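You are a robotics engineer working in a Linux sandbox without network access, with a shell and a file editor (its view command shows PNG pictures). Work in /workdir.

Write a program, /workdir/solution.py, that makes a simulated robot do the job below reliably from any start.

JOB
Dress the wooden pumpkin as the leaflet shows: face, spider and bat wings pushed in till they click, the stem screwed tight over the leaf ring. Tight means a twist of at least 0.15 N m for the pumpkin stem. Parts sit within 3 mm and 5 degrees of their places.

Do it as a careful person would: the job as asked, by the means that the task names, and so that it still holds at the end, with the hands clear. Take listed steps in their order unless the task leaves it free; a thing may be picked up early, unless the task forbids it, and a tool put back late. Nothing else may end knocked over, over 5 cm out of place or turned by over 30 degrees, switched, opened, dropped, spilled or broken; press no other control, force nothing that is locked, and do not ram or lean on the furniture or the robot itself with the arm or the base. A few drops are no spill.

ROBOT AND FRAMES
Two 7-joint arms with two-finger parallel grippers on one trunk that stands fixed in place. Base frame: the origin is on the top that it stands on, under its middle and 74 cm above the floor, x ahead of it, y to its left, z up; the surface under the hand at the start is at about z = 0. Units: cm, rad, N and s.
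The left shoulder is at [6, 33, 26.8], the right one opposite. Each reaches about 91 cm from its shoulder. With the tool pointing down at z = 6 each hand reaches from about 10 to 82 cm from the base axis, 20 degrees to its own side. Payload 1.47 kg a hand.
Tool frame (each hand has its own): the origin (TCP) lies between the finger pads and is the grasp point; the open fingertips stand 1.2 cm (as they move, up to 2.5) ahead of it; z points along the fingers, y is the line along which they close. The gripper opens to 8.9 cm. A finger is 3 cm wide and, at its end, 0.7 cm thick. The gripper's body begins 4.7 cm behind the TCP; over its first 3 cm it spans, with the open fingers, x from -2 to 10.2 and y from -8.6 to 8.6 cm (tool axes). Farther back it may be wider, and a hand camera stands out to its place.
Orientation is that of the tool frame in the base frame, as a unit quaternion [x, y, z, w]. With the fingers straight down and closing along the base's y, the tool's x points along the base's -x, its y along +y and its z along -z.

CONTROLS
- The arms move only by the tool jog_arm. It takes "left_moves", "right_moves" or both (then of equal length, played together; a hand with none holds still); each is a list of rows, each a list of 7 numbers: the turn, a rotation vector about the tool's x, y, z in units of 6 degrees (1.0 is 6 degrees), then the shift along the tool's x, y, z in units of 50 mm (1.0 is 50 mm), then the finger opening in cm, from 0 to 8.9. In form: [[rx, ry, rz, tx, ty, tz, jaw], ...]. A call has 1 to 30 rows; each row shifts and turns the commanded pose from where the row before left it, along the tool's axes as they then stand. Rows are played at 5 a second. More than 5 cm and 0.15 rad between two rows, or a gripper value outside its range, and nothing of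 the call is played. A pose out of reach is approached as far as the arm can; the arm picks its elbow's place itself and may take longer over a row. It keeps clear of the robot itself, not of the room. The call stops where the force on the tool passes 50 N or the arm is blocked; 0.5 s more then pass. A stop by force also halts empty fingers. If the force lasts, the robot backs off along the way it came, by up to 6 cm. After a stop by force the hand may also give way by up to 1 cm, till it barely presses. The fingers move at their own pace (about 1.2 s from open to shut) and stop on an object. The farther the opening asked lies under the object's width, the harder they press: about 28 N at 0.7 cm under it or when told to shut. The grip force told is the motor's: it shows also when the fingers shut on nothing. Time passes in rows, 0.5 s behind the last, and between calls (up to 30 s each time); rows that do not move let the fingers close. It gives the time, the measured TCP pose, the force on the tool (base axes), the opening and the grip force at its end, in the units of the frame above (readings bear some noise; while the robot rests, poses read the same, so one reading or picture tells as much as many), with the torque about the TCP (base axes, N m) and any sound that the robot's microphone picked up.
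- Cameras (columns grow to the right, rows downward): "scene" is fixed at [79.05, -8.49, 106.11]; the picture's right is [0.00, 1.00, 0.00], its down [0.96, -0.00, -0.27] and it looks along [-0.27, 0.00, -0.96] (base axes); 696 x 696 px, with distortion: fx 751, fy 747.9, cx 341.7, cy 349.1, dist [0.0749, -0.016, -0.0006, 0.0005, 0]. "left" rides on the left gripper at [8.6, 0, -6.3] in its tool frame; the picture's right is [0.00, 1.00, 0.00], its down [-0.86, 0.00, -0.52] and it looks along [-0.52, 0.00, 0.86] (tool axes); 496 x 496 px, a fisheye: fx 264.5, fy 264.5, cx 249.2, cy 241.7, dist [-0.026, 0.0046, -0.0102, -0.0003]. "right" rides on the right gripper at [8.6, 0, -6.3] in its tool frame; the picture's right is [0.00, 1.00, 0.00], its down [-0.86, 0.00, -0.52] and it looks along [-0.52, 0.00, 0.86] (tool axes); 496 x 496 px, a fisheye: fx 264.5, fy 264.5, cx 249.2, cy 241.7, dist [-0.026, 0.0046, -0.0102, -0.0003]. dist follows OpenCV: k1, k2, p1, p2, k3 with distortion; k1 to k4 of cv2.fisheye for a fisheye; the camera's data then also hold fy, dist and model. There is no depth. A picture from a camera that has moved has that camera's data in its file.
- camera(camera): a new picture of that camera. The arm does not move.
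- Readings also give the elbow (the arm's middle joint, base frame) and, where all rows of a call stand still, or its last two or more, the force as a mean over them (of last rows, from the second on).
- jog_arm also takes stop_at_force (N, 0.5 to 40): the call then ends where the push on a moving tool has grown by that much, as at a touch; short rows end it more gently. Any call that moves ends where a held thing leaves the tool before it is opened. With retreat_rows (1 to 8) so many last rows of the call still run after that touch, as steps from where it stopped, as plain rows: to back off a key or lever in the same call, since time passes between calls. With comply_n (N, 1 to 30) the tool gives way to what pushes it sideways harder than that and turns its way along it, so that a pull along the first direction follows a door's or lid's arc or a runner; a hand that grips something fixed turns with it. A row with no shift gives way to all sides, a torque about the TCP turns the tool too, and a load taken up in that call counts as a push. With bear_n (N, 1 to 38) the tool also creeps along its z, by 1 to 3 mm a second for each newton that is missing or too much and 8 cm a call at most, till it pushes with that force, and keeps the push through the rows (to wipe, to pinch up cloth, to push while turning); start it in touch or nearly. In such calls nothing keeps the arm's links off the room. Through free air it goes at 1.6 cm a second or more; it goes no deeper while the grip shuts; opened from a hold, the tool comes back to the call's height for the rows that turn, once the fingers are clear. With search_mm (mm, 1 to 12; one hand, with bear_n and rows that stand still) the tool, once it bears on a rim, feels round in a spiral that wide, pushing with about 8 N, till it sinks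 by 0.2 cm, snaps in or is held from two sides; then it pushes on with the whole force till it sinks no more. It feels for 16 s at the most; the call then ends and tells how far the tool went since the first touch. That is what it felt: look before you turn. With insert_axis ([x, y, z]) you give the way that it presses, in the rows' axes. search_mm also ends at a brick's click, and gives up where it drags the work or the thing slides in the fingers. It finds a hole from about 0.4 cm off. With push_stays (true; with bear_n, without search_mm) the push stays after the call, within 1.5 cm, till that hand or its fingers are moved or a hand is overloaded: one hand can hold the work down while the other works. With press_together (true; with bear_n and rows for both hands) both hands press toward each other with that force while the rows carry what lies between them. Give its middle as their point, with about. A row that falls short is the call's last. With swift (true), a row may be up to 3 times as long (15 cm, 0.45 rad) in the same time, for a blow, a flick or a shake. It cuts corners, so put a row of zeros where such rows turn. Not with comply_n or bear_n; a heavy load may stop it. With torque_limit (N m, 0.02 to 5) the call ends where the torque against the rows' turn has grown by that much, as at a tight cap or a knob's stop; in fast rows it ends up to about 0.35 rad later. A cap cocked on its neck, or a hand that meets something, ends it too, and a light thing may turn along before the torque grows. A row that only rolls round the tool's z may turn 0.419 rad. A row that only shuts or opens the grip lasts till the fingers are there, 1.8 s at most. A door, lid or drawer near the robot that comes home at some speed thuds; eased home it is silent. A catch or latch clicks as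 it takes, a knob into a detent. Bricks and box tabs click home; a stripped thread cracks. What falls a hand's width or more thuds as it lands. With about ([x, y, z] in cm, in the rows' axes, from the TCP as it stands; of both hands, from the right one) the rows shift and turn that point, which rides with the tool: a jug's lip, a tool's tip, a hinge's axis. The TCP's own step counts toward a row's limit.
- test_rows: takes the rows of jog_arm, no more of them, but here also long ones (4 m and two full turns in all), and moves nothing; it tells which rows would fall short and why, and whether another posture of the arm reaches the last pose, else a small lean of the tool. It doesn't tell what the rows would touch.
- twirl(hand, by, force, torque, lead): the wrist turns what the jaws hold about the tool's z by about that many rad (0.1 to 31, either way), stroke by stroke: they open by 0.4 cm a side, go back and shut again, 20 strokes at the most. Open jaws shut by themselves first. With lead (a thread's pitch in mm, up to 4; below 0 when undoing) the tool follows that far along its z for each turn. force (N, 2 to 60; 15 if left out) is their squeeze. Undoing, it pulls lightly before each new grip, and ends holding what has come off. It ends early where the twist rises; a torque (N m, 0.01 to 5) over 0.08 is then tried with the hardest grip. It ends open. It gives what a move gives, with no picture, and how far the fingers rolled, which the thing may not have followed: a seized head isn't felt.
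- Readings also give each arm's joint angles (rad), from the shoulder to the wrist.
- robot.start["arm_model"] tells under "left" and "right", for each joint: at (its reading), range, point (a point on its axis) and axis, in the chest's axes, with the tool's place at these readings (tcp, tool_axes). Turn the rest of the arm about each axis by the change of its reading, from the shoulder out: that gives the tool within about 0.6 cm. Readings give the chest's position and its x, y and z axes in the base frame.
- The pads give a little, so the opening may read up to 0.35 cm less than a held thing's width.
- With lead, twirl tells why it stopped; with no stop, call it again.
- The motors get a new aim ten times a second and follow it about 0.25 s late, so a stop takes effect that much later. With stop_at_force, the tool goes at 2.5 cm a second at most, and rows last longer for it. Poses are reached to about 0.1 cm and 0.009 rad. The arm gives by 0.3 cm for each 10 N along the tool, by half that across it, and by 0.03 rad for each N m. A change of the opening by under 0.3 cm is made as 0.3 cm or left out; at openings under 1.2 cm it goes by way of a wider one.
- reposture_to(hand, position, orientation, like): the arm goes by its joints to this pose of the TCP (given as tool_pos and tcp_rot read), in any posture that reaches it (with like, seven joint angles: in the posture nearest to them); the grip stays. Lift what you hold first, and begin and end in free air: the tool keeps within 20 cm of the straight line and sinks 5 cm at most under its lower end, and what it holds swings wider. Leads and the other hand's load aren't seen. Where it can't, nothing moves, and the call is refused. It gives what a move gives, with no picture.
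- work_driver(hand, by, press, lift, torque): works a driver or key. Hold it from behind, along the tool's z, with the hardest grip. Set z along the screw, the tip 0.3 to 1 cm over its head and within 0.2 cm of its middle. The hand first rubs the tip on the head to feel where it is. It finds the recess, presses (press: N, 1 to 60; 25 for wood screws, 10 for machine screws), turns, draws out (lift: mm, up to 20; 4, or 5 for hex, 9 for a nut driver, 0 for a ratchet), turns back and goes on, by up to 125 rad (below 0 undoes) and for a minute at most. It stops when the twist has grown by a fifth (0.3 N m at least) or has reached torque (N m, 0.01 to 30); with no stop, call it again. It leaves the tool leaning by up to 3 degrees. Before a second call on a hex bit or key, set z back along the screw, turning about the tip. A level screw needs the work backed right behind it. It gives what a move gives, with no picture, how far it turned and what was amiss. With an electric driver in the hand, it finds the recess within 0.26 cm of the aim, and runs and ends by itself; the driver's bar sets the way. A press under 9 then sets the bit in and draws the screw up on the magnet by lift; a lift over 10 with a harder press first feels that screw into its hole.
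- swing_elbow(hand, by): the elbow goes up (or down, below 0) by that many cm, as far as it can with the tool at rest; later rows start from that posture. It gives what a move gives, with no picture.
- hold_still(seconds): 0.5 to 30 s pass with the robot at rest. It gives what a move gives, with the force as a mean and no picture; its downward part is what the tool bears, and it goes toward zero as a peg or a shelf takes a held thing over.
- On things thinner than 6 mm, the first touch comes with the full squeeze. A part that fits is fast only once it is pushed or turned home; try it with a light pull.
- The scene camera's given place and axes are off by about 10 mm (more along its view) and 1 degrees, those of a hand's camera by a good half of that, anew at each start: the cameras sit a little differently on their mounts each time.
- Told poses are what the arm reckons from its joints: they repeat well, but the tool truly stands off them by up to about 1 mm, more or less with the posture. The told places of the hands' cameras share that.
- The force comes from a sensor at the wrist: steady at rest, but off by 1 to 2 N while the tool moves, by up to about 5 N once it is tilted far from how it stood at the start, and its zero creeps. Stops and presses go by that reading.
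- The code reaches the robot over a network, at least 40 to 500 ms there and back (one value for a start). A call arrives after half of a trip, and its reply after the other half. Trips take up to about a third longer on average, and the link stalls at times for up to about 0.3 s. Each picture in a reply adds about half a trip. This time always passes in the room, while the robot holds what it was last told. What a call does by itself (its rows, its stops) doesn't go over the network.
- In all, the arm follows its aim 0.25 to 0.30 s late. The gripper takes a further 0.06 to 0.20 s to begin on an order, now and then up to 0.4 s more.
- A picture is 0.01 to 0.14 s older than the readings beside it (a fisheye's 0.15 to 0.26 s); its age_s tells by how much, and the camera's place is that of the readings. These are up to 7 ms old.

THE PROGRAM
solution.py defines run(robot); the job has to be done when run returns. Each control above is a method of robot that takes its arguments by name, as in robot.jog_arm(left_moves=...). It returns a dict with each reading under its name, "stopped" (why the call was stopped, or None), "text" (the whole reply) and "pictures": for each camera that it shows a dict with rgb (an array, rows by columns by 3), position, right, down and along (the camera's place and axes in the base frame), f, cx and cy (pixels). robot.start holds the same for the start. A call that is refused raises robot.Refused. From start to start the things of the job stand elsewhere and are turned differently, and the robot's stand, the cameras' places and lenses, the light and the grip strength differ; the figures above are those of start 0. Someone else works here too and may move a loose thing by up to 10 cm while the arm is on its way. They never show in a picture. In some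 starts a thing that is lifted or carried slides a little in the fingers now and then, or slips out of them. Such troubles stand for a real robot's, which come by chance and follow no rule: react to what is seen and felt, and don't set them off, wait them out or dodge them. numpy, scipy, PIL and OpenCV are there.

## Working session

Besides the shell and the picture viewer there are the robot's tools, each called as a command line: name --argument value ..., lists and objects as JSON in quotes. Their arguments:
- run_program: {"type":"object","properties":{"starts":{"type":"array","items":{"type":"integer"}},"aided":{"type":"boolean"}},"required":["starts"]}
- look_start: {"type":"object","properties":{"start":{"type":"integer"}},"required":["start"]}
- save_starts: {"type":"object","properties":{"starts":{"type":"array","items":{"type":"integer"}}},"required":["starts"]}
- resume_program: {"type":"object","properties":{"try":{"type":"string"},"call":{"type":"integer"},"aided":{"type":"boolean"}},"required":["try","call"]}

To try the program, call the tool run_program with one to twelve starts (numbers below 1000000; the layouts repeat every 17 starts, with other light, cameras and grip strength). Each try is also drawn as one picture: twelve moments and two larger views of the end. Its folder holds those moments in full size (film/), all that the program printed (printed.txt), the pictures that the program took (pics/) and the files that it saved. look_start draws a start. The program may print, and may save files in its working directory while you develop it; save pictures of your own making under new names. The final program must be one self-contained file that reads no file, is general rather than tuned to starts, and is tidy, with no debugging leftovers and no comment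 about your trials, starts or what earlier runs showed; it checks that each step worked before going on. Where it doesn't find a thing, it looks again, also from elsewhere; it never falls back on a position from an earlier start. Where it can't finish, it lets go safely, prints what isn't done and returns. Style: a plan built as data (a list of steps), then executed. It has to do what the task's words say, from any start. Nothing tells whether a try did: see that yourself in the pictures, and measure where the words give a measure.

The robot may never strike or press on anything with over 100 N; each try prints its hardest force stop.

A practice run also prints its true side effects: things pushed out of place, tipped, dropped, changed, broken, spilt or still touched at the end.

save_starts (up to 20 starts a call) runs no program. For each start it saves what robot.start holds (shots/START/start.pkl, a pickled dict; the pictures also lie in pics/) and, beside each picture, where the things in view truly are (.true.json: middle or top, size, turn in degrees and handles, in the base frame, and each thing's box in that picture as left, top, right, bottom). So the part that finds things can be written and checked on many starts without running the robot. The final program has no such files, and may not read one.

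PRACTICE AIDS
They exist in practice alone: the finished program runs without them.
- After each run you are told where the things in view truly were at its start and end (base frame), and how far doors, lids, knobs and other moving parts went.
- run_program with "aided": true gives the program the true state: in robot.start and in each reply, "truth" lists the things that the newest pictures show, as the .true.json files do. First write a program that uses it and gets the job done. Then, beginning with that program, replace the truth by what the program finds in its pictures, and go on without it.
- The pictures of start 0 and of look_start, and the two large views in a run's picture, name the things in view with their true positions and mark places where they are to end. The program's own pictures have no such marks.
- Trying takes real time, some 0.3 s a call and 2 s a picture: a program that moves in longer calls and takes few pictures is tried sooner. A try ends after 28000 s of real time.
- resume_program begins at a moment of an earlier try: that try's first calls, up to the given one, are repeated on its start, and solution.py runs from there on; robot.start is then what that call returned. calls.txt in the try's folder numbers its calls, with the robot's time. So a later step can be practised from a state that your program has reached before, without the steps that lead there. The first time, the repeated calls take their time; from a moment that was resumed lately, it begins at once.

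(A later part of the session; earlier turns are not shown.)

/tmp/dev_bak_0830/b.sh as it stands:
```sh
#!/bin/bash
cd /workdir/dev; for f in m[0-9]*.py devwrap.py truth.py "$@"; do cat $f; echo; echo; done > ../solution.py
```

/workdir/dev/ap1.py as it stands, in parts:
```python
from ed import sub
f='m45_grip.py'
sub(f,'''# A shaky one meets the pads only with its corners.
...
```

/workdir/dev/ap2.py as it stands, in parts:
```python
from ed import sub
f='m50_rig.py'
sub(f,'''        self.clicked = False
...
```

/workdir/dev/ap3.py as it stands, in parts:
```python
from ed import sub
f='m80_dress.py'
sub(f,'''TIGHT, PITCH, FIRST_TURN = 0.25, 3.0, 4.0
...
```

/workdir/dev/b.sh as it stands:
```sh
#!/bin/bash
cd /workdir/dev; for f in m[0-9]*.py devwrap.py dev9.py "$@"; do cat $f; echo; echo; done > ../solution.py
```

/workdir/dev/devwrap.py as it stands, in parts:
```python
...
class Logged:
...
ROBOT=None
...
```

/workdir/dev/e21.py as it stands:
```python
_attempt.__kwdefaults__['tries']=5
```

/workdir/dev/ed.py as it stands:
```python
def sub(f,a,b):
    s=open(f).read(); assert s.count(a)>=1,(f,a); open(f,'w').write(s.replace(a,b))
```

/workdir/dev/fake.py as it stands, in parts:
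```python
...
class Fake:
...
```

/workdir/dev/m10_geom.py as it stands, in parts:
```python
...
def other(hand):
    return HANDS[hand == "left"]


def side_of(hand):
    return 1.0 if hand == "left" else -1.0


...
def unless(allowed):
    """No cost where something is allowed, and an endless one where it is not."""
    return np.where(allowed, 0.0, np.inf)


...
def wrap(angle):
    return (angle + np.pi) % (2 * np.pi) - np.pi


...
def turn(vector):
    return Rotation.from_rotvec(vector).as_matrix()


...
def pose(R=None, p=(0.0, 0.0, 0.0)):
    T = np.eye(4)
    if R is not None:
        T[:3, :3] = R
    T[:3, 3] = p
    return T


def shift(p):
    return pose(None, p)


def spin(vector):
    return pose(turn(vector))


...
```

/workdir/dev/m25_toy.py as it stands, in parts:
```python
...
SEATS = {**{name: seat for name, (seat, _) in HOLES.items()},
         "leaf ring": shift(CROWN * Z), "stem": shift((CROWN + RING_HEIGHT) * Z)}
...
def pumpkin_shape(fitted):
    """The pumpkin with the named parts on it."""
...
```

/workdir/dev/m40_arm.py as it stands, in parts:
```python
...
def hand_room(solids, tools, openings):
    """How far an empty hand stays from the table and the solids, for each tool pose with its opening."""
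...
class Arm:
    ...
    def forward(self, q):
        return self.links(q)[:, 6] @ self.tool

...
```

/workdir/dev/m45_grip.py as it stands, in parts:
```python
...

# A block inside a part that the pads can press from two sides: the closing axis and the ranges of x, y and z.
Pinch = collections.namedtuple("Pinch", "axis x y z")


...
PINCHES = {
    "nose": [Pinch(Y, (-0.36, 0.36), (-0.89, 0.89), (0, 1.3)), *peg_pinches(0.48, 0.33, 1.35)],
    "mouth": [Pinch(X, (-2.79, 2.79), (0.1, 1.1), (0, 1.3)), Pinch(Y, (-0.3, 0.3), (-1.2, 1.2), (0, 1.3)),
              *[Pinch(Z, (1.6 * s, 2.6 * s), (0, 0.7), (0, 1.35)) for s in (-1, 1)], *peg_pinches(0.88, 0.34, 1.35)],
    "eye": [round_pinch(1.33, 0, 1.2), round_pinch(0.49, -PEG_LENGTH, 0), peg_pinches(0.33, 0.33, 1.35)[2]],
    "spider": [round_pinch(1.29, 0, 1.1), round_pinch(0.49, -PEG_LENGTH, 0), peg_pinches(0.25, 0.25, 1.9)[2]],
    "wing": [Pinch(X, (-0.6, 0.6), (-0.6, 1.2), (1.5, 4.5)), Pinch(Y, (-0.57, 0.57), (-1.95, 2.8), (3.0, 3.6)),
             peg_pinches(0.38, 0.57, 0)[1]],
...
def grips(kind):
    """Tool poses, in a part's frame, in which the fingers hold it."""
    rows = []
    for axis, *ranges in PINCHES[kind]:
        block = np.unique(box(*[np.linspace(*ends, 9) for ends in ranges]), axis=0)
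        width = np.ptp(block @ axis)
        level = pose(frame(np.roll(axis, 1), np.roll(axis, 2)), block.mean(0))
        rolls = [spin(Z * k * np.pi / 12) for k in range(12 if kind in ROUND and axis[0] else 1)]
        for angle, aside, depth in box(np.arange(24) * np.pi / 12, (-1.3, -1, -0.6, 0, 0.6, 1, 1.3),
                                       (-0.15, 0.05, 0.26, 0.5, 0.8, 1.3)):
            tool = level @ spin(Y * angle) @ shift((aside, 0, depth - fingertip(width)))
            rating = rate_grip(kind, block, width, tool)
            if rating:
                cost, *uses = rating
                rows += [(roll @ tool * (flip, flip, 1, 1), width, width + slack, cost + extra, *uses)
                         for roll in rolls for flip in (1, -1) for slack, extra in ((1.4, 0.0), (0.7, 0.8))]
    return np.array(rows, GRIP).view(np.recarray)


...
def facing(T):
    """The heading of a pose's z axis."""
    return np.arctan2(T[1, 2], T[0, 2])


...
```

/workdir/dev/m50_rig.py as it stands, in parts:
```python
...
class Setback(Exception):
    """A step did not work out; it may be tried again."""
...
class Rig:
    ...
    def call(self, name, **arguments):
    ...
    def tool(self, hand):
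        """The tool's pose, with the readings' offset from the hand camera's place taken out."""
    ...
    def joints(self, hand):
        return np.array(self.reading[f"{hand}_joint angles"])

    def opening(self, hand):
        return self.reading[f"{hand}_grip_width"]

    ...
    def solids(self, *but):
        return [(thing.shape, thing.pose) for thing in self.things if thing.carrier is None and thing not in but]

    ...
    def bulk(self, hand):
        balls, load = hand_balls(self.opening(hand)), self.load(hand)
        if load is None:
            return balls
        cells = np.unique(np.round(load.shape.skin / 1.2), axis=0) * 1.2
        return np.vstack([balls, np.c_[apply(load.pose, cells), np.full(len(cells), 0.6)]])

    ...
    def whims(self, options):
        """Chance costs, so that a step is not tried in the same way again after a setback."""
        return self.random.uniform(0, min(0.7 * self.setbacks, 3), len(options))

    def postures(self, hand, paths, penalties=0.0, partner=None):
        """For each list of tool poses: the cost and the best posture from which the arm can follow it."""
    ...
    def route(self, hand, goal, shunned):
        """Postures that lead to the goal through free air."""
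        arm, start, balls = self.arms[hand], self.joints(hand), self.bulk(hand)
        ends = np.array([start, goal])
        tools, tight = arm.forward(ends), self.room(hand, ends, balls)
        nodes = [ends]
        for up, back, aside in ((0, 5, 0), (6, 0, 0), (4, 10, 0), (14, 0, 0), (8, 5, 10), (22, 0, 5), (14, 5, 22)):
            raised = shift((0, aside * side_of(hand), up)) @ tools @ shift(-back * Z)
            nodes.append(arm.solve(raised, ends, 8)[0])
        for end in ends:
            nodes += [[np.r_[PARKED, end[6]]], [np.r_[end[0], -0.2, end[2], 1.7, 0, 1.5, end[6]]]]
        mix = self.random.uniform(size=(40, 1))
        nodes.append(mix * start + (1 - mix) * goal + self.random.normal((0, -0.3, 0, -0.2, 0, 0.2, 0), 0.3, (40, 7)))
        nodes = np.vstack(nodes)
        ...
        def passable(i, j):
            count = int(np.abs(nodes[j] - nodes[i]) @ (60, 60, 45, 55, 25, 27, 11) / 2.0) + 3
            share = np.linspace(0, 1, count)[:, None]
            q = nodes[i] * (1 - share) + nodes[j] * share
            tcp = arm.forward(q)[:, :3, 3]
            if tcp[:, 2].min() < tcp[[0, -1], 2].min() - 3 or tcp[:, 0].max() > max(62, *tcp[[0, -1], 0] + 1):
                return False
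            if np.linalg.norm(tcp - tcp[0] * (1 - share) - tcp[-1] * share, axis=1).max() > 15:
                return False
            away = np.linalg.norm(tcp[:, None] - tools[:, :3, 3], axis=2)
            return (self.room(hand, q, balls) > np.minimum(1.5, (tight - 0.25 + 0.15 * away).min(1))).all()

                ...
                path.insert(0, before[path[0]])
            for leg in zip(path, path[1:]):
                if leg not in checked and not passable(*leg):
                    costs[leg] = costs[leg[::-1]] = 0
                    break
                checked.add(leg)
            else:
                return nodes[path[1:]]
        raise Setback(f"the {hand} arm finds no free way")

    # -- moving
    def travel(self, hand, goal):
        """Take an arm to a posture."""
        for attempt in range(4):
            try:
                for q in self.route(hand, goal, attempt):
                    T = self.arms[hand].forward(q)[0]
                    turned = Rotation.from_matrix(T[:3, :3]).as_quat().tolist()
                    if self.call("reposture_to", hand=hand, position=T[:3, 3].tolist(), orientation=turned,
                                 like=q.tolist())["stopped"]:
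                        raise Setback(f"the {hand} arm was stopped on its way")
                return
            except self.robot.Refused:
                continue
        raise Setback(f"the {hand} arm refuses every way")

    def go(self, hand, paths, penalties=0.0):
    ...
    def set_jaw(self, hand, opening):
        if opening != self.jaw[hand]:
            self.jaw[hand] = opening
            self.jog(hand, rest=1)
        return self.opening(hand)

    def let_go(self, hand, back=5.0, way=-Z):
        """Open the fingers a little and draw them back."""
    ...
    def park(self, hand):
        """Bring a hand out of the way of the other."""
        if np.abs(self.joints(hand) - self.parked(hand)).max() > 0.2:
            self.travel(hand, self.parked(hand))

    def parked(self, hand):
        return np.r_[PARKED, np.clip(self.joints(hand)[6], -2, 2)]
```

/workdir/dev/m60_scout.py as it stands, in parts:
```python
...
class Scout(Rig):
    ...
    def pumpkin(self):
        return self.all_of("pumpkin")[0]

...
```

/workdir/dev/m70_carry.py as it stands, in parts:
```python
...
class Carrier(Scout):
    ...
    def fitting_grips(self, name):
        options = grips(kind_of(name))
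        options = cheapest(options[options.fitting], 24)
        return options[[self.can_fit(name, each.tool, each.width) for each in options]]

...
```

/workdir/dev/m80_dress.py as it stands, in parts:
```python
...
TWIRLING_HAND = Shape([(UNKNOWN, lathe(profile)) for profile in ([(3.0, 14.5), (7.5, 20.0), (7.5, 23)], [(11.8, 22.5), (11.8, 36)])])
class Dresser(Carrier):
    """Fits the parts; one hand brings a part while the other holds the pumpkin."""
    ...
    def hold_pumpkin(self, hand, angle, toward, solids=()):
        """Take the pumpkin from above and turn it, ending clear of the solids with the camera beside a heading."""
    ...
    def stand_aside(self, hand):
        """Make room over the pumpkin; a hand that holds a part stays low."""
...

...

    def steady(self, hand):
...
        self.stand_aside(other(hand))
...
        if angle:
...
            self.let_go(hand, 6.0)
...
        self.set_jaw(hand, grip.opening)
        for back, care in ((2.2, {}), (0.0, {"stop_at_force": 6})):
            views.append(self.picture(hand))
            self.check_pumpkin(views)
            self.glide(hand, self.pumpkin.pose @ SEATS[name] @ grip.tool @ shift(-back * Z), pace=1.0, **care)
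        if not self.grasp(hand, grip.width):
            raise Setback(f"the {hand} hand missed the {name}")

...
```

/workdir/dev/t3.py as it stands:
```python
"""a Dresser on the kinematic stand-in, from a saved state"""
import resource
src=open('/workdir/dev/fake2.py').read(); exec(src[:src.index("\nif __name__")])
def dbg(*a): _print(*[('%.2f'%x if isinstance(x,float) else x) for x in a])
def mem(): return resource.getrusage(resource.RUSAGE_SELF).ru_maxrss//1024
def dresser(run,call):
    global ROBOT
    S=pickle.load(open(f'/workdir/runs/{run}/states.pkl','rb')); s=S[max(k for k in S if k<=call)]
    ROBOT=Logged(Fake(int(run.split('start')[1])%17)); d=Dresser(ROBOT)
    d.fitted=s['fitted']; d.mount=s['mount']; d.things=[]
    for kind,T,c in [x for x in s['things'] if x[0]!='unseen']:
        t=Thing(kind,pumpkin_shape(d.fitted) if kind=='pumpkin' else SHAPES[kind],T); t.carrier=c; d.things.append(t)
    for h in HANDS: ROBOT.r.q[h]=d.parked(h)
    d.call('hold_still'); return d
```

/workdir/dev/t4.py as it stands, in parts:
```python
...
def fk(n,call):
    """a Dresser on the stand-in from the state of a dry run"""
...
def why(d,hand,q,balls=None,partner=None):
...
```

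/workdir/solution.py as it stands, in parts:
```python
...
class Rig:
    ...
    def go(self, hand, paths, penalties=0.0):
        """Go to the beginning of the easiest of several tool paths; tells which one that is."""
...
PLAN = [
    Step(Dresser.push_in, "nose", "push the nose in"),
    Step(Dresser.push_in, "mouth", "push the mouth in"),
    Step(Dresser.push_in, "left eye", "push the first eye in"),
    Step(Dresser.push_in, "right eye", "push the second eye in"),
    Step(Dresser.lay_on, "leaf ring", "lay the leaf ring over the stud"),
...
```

```bash
cd /workdir/dev; cat > ap4.py <<'EOF'
from ed import sub
f='m80_dress.py'
s=open(f).read()
a=s.index('    def steady(self, hand):'); b=s.index("        self.set_jaw(hand, grip.opening)\n        for back, care in ((2.2, {}), (0.0, {\"stop_at_force\": 6})):\n            views.append")
s=s[:a]+'''    def ways_to_steady(self, name, angle=0.0):
        """Grips on a fitted part that leave room to turn the stem, with their paths and penalties, after a turn."""
        place, options = self.pumpkin.pose @ spin(angle * Z), self.fitting_grips(name).repeat(3)
        for k, tilt in ((1, -0.13), (2, 0.13)):
            options.tool[k::3] = options.tool[k::3] @ pose(turn(tilt * Y), -abs(tilt) * Z)
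        tools = place @ SEATS[name] @ options.tool
        room = hand_room([(TWIRLING_HAND, place), *self.solids(self.pumpkin)], tools, options.opening)
        return options, np.stack([tools @ shift(-7 * Z), tools], 1), 3 * options.cost - 3 * room + unless(room > 0.6)

    def steady(self, hand):
        """Keep the pumpkin from turning by holding a part that is on it."""
        self.stand_aside(other(hand))
        headings = side_of(hand) * np.radians((60, 75, 90, 105, 120))
        turns = [(name, angle * (abs(angle) > 0.15)) for name in ("mouth", "left wing", "right wing") if name in self.fitted
                 for angle in wrap(headings - facing(self.pumpkin.pose @ SEATS[name]))]
        costs = [self.postures(hand, *self.ways_to_steady(name, angle)[1:])[0].min() + 2 * bool(angle) + 0.2 * abs(angle)
                 for name, angle in turns]
        name, angle = turns[np.argmin(costs + self.whims(costs))]
        if angle:
            self.hold_pumpkin(hand, angle, facing(self.pumpkin.pose @ SEATS[name]) + angle)
            self.let_go(hand, 6.0)
        options, paths, penalties = self.ways_to_steady(name)
        self.set_jaw(hand, options.opening[np.isfinite(penalties)].max(initial=1.0))
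        grip, views = options[self.go(hand, paths, penalties)], []
        dbg('steady', name, angle, np.degrees(facing(self.pumpkin.pose @ SEATS[name])), grip.tool[:3, 2], grip.tool[:3, 0], grip.cost, grip.width, min(penalties))  #D
'''+s[b:]
open(f,'w').write(s)
EOF
python ap4.py
cat > a71.py <<'EOF'
exec(open('t4.py').read())
for n in (31,18,30):
    d=fk(n,222 if n==31 else 300); d.fitted=("nose","mouth","left eye","right eye"); d.pumpkin.shape=pumpkin_shape(d.fitted)
    t=time.time(); d.steady('right'); _print(time.time()-t); d.let_go('right'); d.steady('left')
    for nm in ('left wing','right wing'):
        o=d.fitting_grips(nm); _print(nm,o.width,o.cost)
EOF
python a71.py 2>&1 | grep -v '^pumpkin' | cut -c1-220 | head -60
```

```text
steady mouth -0.00 -90.00 [ 0.    0.13 -0.99] [0.   0.99 0.13] -0.16 5.58 -3.21
1.5859017372131348
steady mouth 2.88 75.00 [ 0.    0.13 -0.99] [0.   0.99 0.13] -0.16 5.58 -4.04
left wing [1.2  4.75 4.75 1.2  1.2  4.75 4.75 4.75 4.75 1.2  4.75 4.75 4.75 4.75] [-0.48 -0.19 -0.19  0.09  0.09  0.42  0.42  0.42  0.42  0.71  1.    1.    1.    1.  ]
right wing [1.2  4.75 4.75 1.2  1.2  4.75 4.75 4.75 4.75 1.2  4.75 4.75 4.75 4.75] [-0.48 -0.19 -0.19  0.09  0.09  0.42  0.42  0.42  0.42  0.71  1.    1.    1.    1.  ]
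steady mouth 0.00 -90.00 [ 0.    0.13 -0.99] [0.   0.99 0.13] -0.16 5.58 -4.04
1.0095486640930176
steady mouth 2.88 75.00 [ 0.    0.13 -0.99] [0.   0.99 0.13] -0.16 5.58 -4.04
left wing [1.2  4.75 4.75 1.2  1.2  4.75 4.75 4.75 4.75 1.2  4.75 4.75 4.75 4.75] [-0.48 -0.19 -0.19  0.09  0.09  0.42  0.42  0.42  0.42  0.71  1.    1.    1.    1.  ]
right wing [1.2  4.75 4.75 1.2  1.2  4.75 4.75 4.75 4.75 1.2  4.75 4.75 4.75 4.75] [-0.48 -0.19 -0.19  0.09  0.09  0.42  0.42  0.42  0.42  0.71  1.    1.    1.    1.  ]
steady mouth 0.00 -90.00 [ 0.    0.13 -0.99] [0.   0.99 0.13] -0.16 5.58 -4.04
1.001105546951294
steady mouth 2.62 60.00 [ 0.    0.13 -0.99] [0.   0.99 0.13] -0.16 5.58 -4.04
left wing [1.2  4.75 4.75 1.2  1.2  4.75 4.75 4.75 4.75 1.2  4.75 4.75 4.75 4.75] [-0.48 -0.19 -0.19  0.09  0.09  0.42  0.42  0.42  0.42  0.71  1.    1.    1.    1.  ]
right wing [1.2  4.75 4.75 1.2  1.2  4.75 4.75 4.75 4.75 1.2  4.75 4.75 4.75 4.75] [-0.48 -0.19 -0.19  0.09  0.09  0.42  0.42  0.42  0.42  0.71  1.    1.    1.    1.  ]
```

```bash
cd /workdir/dev; cat > ap5.py <<'EOF'
from ed import sub
f='m45_grip.py'
sub(f,'''the closing axis and the ranges of x, y and z.
Pinch = collections.namedtuple("Pinch", "axis x y z")''','''the closing axis and the ranges of x, y and z.
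# One that meets the pads only with its corners costs extra.
Pinch = collections.namedtuple("Pinch", "axis x y z cost", defaults=[0.0])''')
sub(f,'(-1.95, 2.8), (3.0, 3.6)),','(-1.95, 2.8), (3.0, 3.6), 2.0),')
sub(f,'for axis, *ranges in PINCHES[kind]:','for axis, *ranges, own_cost in PINCHES[kind]:')
sub(f,'width + slack, cost + extra, *uses)','width + slack, own_cost + cost + extra, *uses)')
EOF
python ap5.py
cat > a71.py <<'EOF'
exec(open('t4.py').read())
N=20; ROBOT=Logged(Fake(3)); d=Dresser(ROBOT); d.park('left')
q0=d.joints('right'); q1=d.parked('right'); _print(q0,q1)
for s in np.linspace(0,1,11):
    q=q0*(1-s)+q1*s; _print(d.arms['right'].forward(q)[0,:3,3],why(d,'right',q,d.bulk('right')))
EOF
python a71.py 2>&1 | cut -c1-220 | head -60
```

```text
[-1.11 -0.56  0.79  2.14  0.39  1.43  2.67] [ 0.45 -0.39 -0.45  2.15 -0.17  1.36  2.  ]
[ 43.11 -36.81  31.24] -4.0: leaflet -4.0@1, stand 3.0, other 37.6@(8, 9)
[ 42.63 -36.44  32.81] -4.0: leaflet -4.0@1, stand 3.0, other 38.8@(8, 9)
[ 42.19 -36.24  34.01] -3.8: leaflet -3.8@1, stand 3.0, other 40.4@(8, 9)
[ 41.86 -36.2   34.82] -3.4: leaflet -3.4@1, stand 3.0, other 42.3@(8, 9)
[ 41.66 -36.26  35.24] -2.9: leaflet -2.9@1, stand 3.0, other 44.2@(8, 9)
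[ 41.62 -36.39  35.28] -2.2: leaflet -2.2@1, stand 3.0, other 45.7@(4, 0)
[ 41.74 -36.52  34.97] -1.4: leaflet -1.4@1, stand 3.0, other 46.3@(4, 0)
[ 41.99 -36.62  34.32] -0.4: leaflet -0.4@1, stand 3.0, other 46.6@(2, 0)
[ 42.36 -36.66  33.39] 0.6: leaflet 0.6@1, stand 3.0, other 46.8@(1, 0)
[ 42.82 -36.61  32.21] 1.7: leaflet 1.7@1, stand 3.0, other 47.0@(1, 0)
[ 43.33 -36.47  30.84] 2.8: stand 3.0, other 47.5@(1, 0)
```

```bash
cd /workdir/dev; cat > ap6.py <<'EOF'
from ed import sub
f='m50_rig.py'
sub(f,'''"""Postures that lead to the goal through free air."""''','''"""Postures that lead to the goal through free air; none if no such way was found."""''')
sub(f,'''        raise Setback(f"the {hand} arm finds no free way")
''','''        return []
''')
sub(f,'''        for attempt in range(4):
            try:
                for q in self.route(hand, goal, attempt):
                    T = self.arms[hand].forward(q)[0]
                    turned = Rotation.from_matrix(T[:3, :3]).as_quat().tolist()
                    if self.call("reposture_to", hand=hand, position=T[:3, 3].tolist(), orientation=turned,
                                 like=q.tolist())["stopped"]:
                        raise Setback(f"the {hand} arm was stopped on its way")
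                return
            except self.robot.Refused:
                continue
        raise Setback(f"the {hand} arm refuses every way")
''','''        for attempt in range(4):
            route = self.route(hand, goal, attempt)
            with contextlib.suppress(self.robot.Refused):
                for q in route:
                    T = self.arms[hand].forward(q)[0]
                    turned = Rotation.from_matrix(T[:3, :3]).as_quat().tolist()
                    if self.call("reposture_to", hand=hand, position=T[:3, 3].tolist(), orientation=turned,
                                 like=q.tolist())["stopped"]:
                        raise Setback(f"the {hand} arm was stopped on its way")
                if len(route):
                    return
        raise Setback(f"the {hand} arm finds no free way")
''')
sub(f,'''        tools, tight = arm.forward(ends), self.room(hand, ends, balls)
''','''        tools, tight = arm.forward(ends), self.room(hand, ends, balls) - 0.25
        tight = np.minimum(tight, 1.1 * tight)
''')
sub(f,'(tight - 0.25 + 0.15 * away)','(tight + 0.15 * away)')
EOF
python ap6.py
(timeout 1200 python fake2.py 17 18 19 20 21 22 23 24 25 > o1.txt 2>&1 &) ; timeout 1200 python fake2.py 26 27 28 29 30 31 32 33 > o2.txt 2>&1; sleep 70; cat o1.txt o2.txt | tr '\n' ' ' | sed 's/--- /\n/g; s/tour left 4; tour right 4; //g; s/real [0-9]* s, in calls [0-9]* s, //g'; grep -h -A1 'ways wing' /tmp/fk/*/dbg.txt | grep pick | cut -c1-70 | awk '{print $6,$7,$8,$9,$10}' | sort | uniq -c
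```

```text
Still running in the background as job /tmp/bash_jobs.1000/2794671c7020 (pid 21905).
```

```bash
cat /tmp/bash_jobs.1000/2794671c7020/stdout /tmp/bash_jobs.1000/2794671c7020/stderr; grep -h SETBACK /tmp/fk/*/dbg.txt; grep -h '\] steady' /tmp/fk/*/dbg.txt | awk '{print $3,$4,$5,$NF}' | tr '\n' ';'
```

```text
17 pictures 179 unreachable 0 picks 9 meet 5 
18 pictures 177 unreachable 0 picks 9 meet 5 
19 pictures 158 unreachable 0 picks 9 meet 2 
20 pictures 165 unreachable 0 picks 9 meet 3 
21 pictures 165 unreachable 0 picks 9 meet 3 
22 pictures 170 unreachable 0 picks 10 meet 3 
23 pictures 170 unreachable 0 picks 9 meet 4 
24 pictures 175 unreachable 0 picks 10 meet 4 
25 pictures 189 unreachable 0 picks 11 meet 5 
26 pictures 184 unreachable 0 picks 10 meet 5 
27 pictures 179 unreachable 0 picks 9 meet 5 
28 pictures 184 unreachable 0 picks 10 meet 5 
29 Setback: the fingers had no room round the nose. pictures 175 unreachable 0 picks 9 meet 4 
30 pictures 179 unreachable 0 picks 9 meet 5 
31 pictures 156 unreachable 0 picks 9 meet 2 
32 pictures 172 unreachable 0 picks 9 meet 4 
33 pictures 177 unreachable 0 picks 10 meet 4      34 fit True pass False 1.20
[32] SETBACK the fingers had no room round the nose attempt push_in fetch pick_up
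mouth -2.62 -75.00 -4.04;mouth 0.00 -75.00 -4.04;right wing -0.00 -6.22;mouth 0.00 -75.00 -4.04;mouth 0.00 -75.00 -4.04;right wing -0.00 -6.22;mouth 2.88 -90.00 -4.04;mouth 0.00 -90.00 -4.04;right wing -0.00 -6.22;mouth -2.88 -75.00 -4.04;mouth 0.00 -75.00 -4.04;right wing 0.00 -6.22;mouth -2.62 -60.00 -4.04;mouth 0.00 -60.00 -4.04;right wing -0.00 -6.22;mouth 3.14 -90.00 -4.04;mouth 0.00 -90.00 -4.04;right wing 0.00 -6.22;mouth 0.00 -90.00 -4.04;mouth 0.00 -90.00 -4.04;right wing 0.00 -6.22;mouth 0.00 -90.00 -4.04;mouth 0.00 -90.00 -4.04;right wing 0.00 -6.22;mouth -2.36 -60.00 -4.04;mouth 0.00 -60.00 -4.04;right wing 0.00 -6.22;mouth -2.88 -75.00 -4.04;mouth 0.00 -75.00 -4.04;right wing -0.00 -6.22;mouth 2.88 -90.00 -4.04;mouth 0.00 -90.00 -4.04;right wing 0.00 -6.22;mouth -2.88 -90.00 -4.04;mouth 0.00 -90.00 -4.04;right wing 0.00 -6.22;mouth -2.88 -90.00 -4.04;mouth 0.00 -90.00 -4.04;right wing -0.00 -6.22;mouth -2.62 -90.00 -4.04;mouth 0.00 -90.00 -4.04;right wing -0.00 -6.22;mouth -0.00 -90.00 -3.21;mouth -0.00 -90.00 -3.21;right wing -0.00 -6.22;mouth 2.88 -90.00 -4.04;mouth -0.00 -90.00 -4.04;right wing -0.00 -6.22;mouth 2.88 -90.00 -4.04;mouth 0.00 -90.00 -4.04;right wing -0.00 -6.22;
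```

```bash
cd /workdir/dev; rm -rf bak3; mkdir bak3; cp m[0-9]*.py bak3/; ./b.sh e21.py; python -c "exec(open('/workdir/solution.py').read()); _print(len(PLAN))"; df -h /workdir | tail -1; du -sh ../runs
```

```text
11
/dev/vda        252G  5.6G   76G   7% /
4.0G	../runs
```

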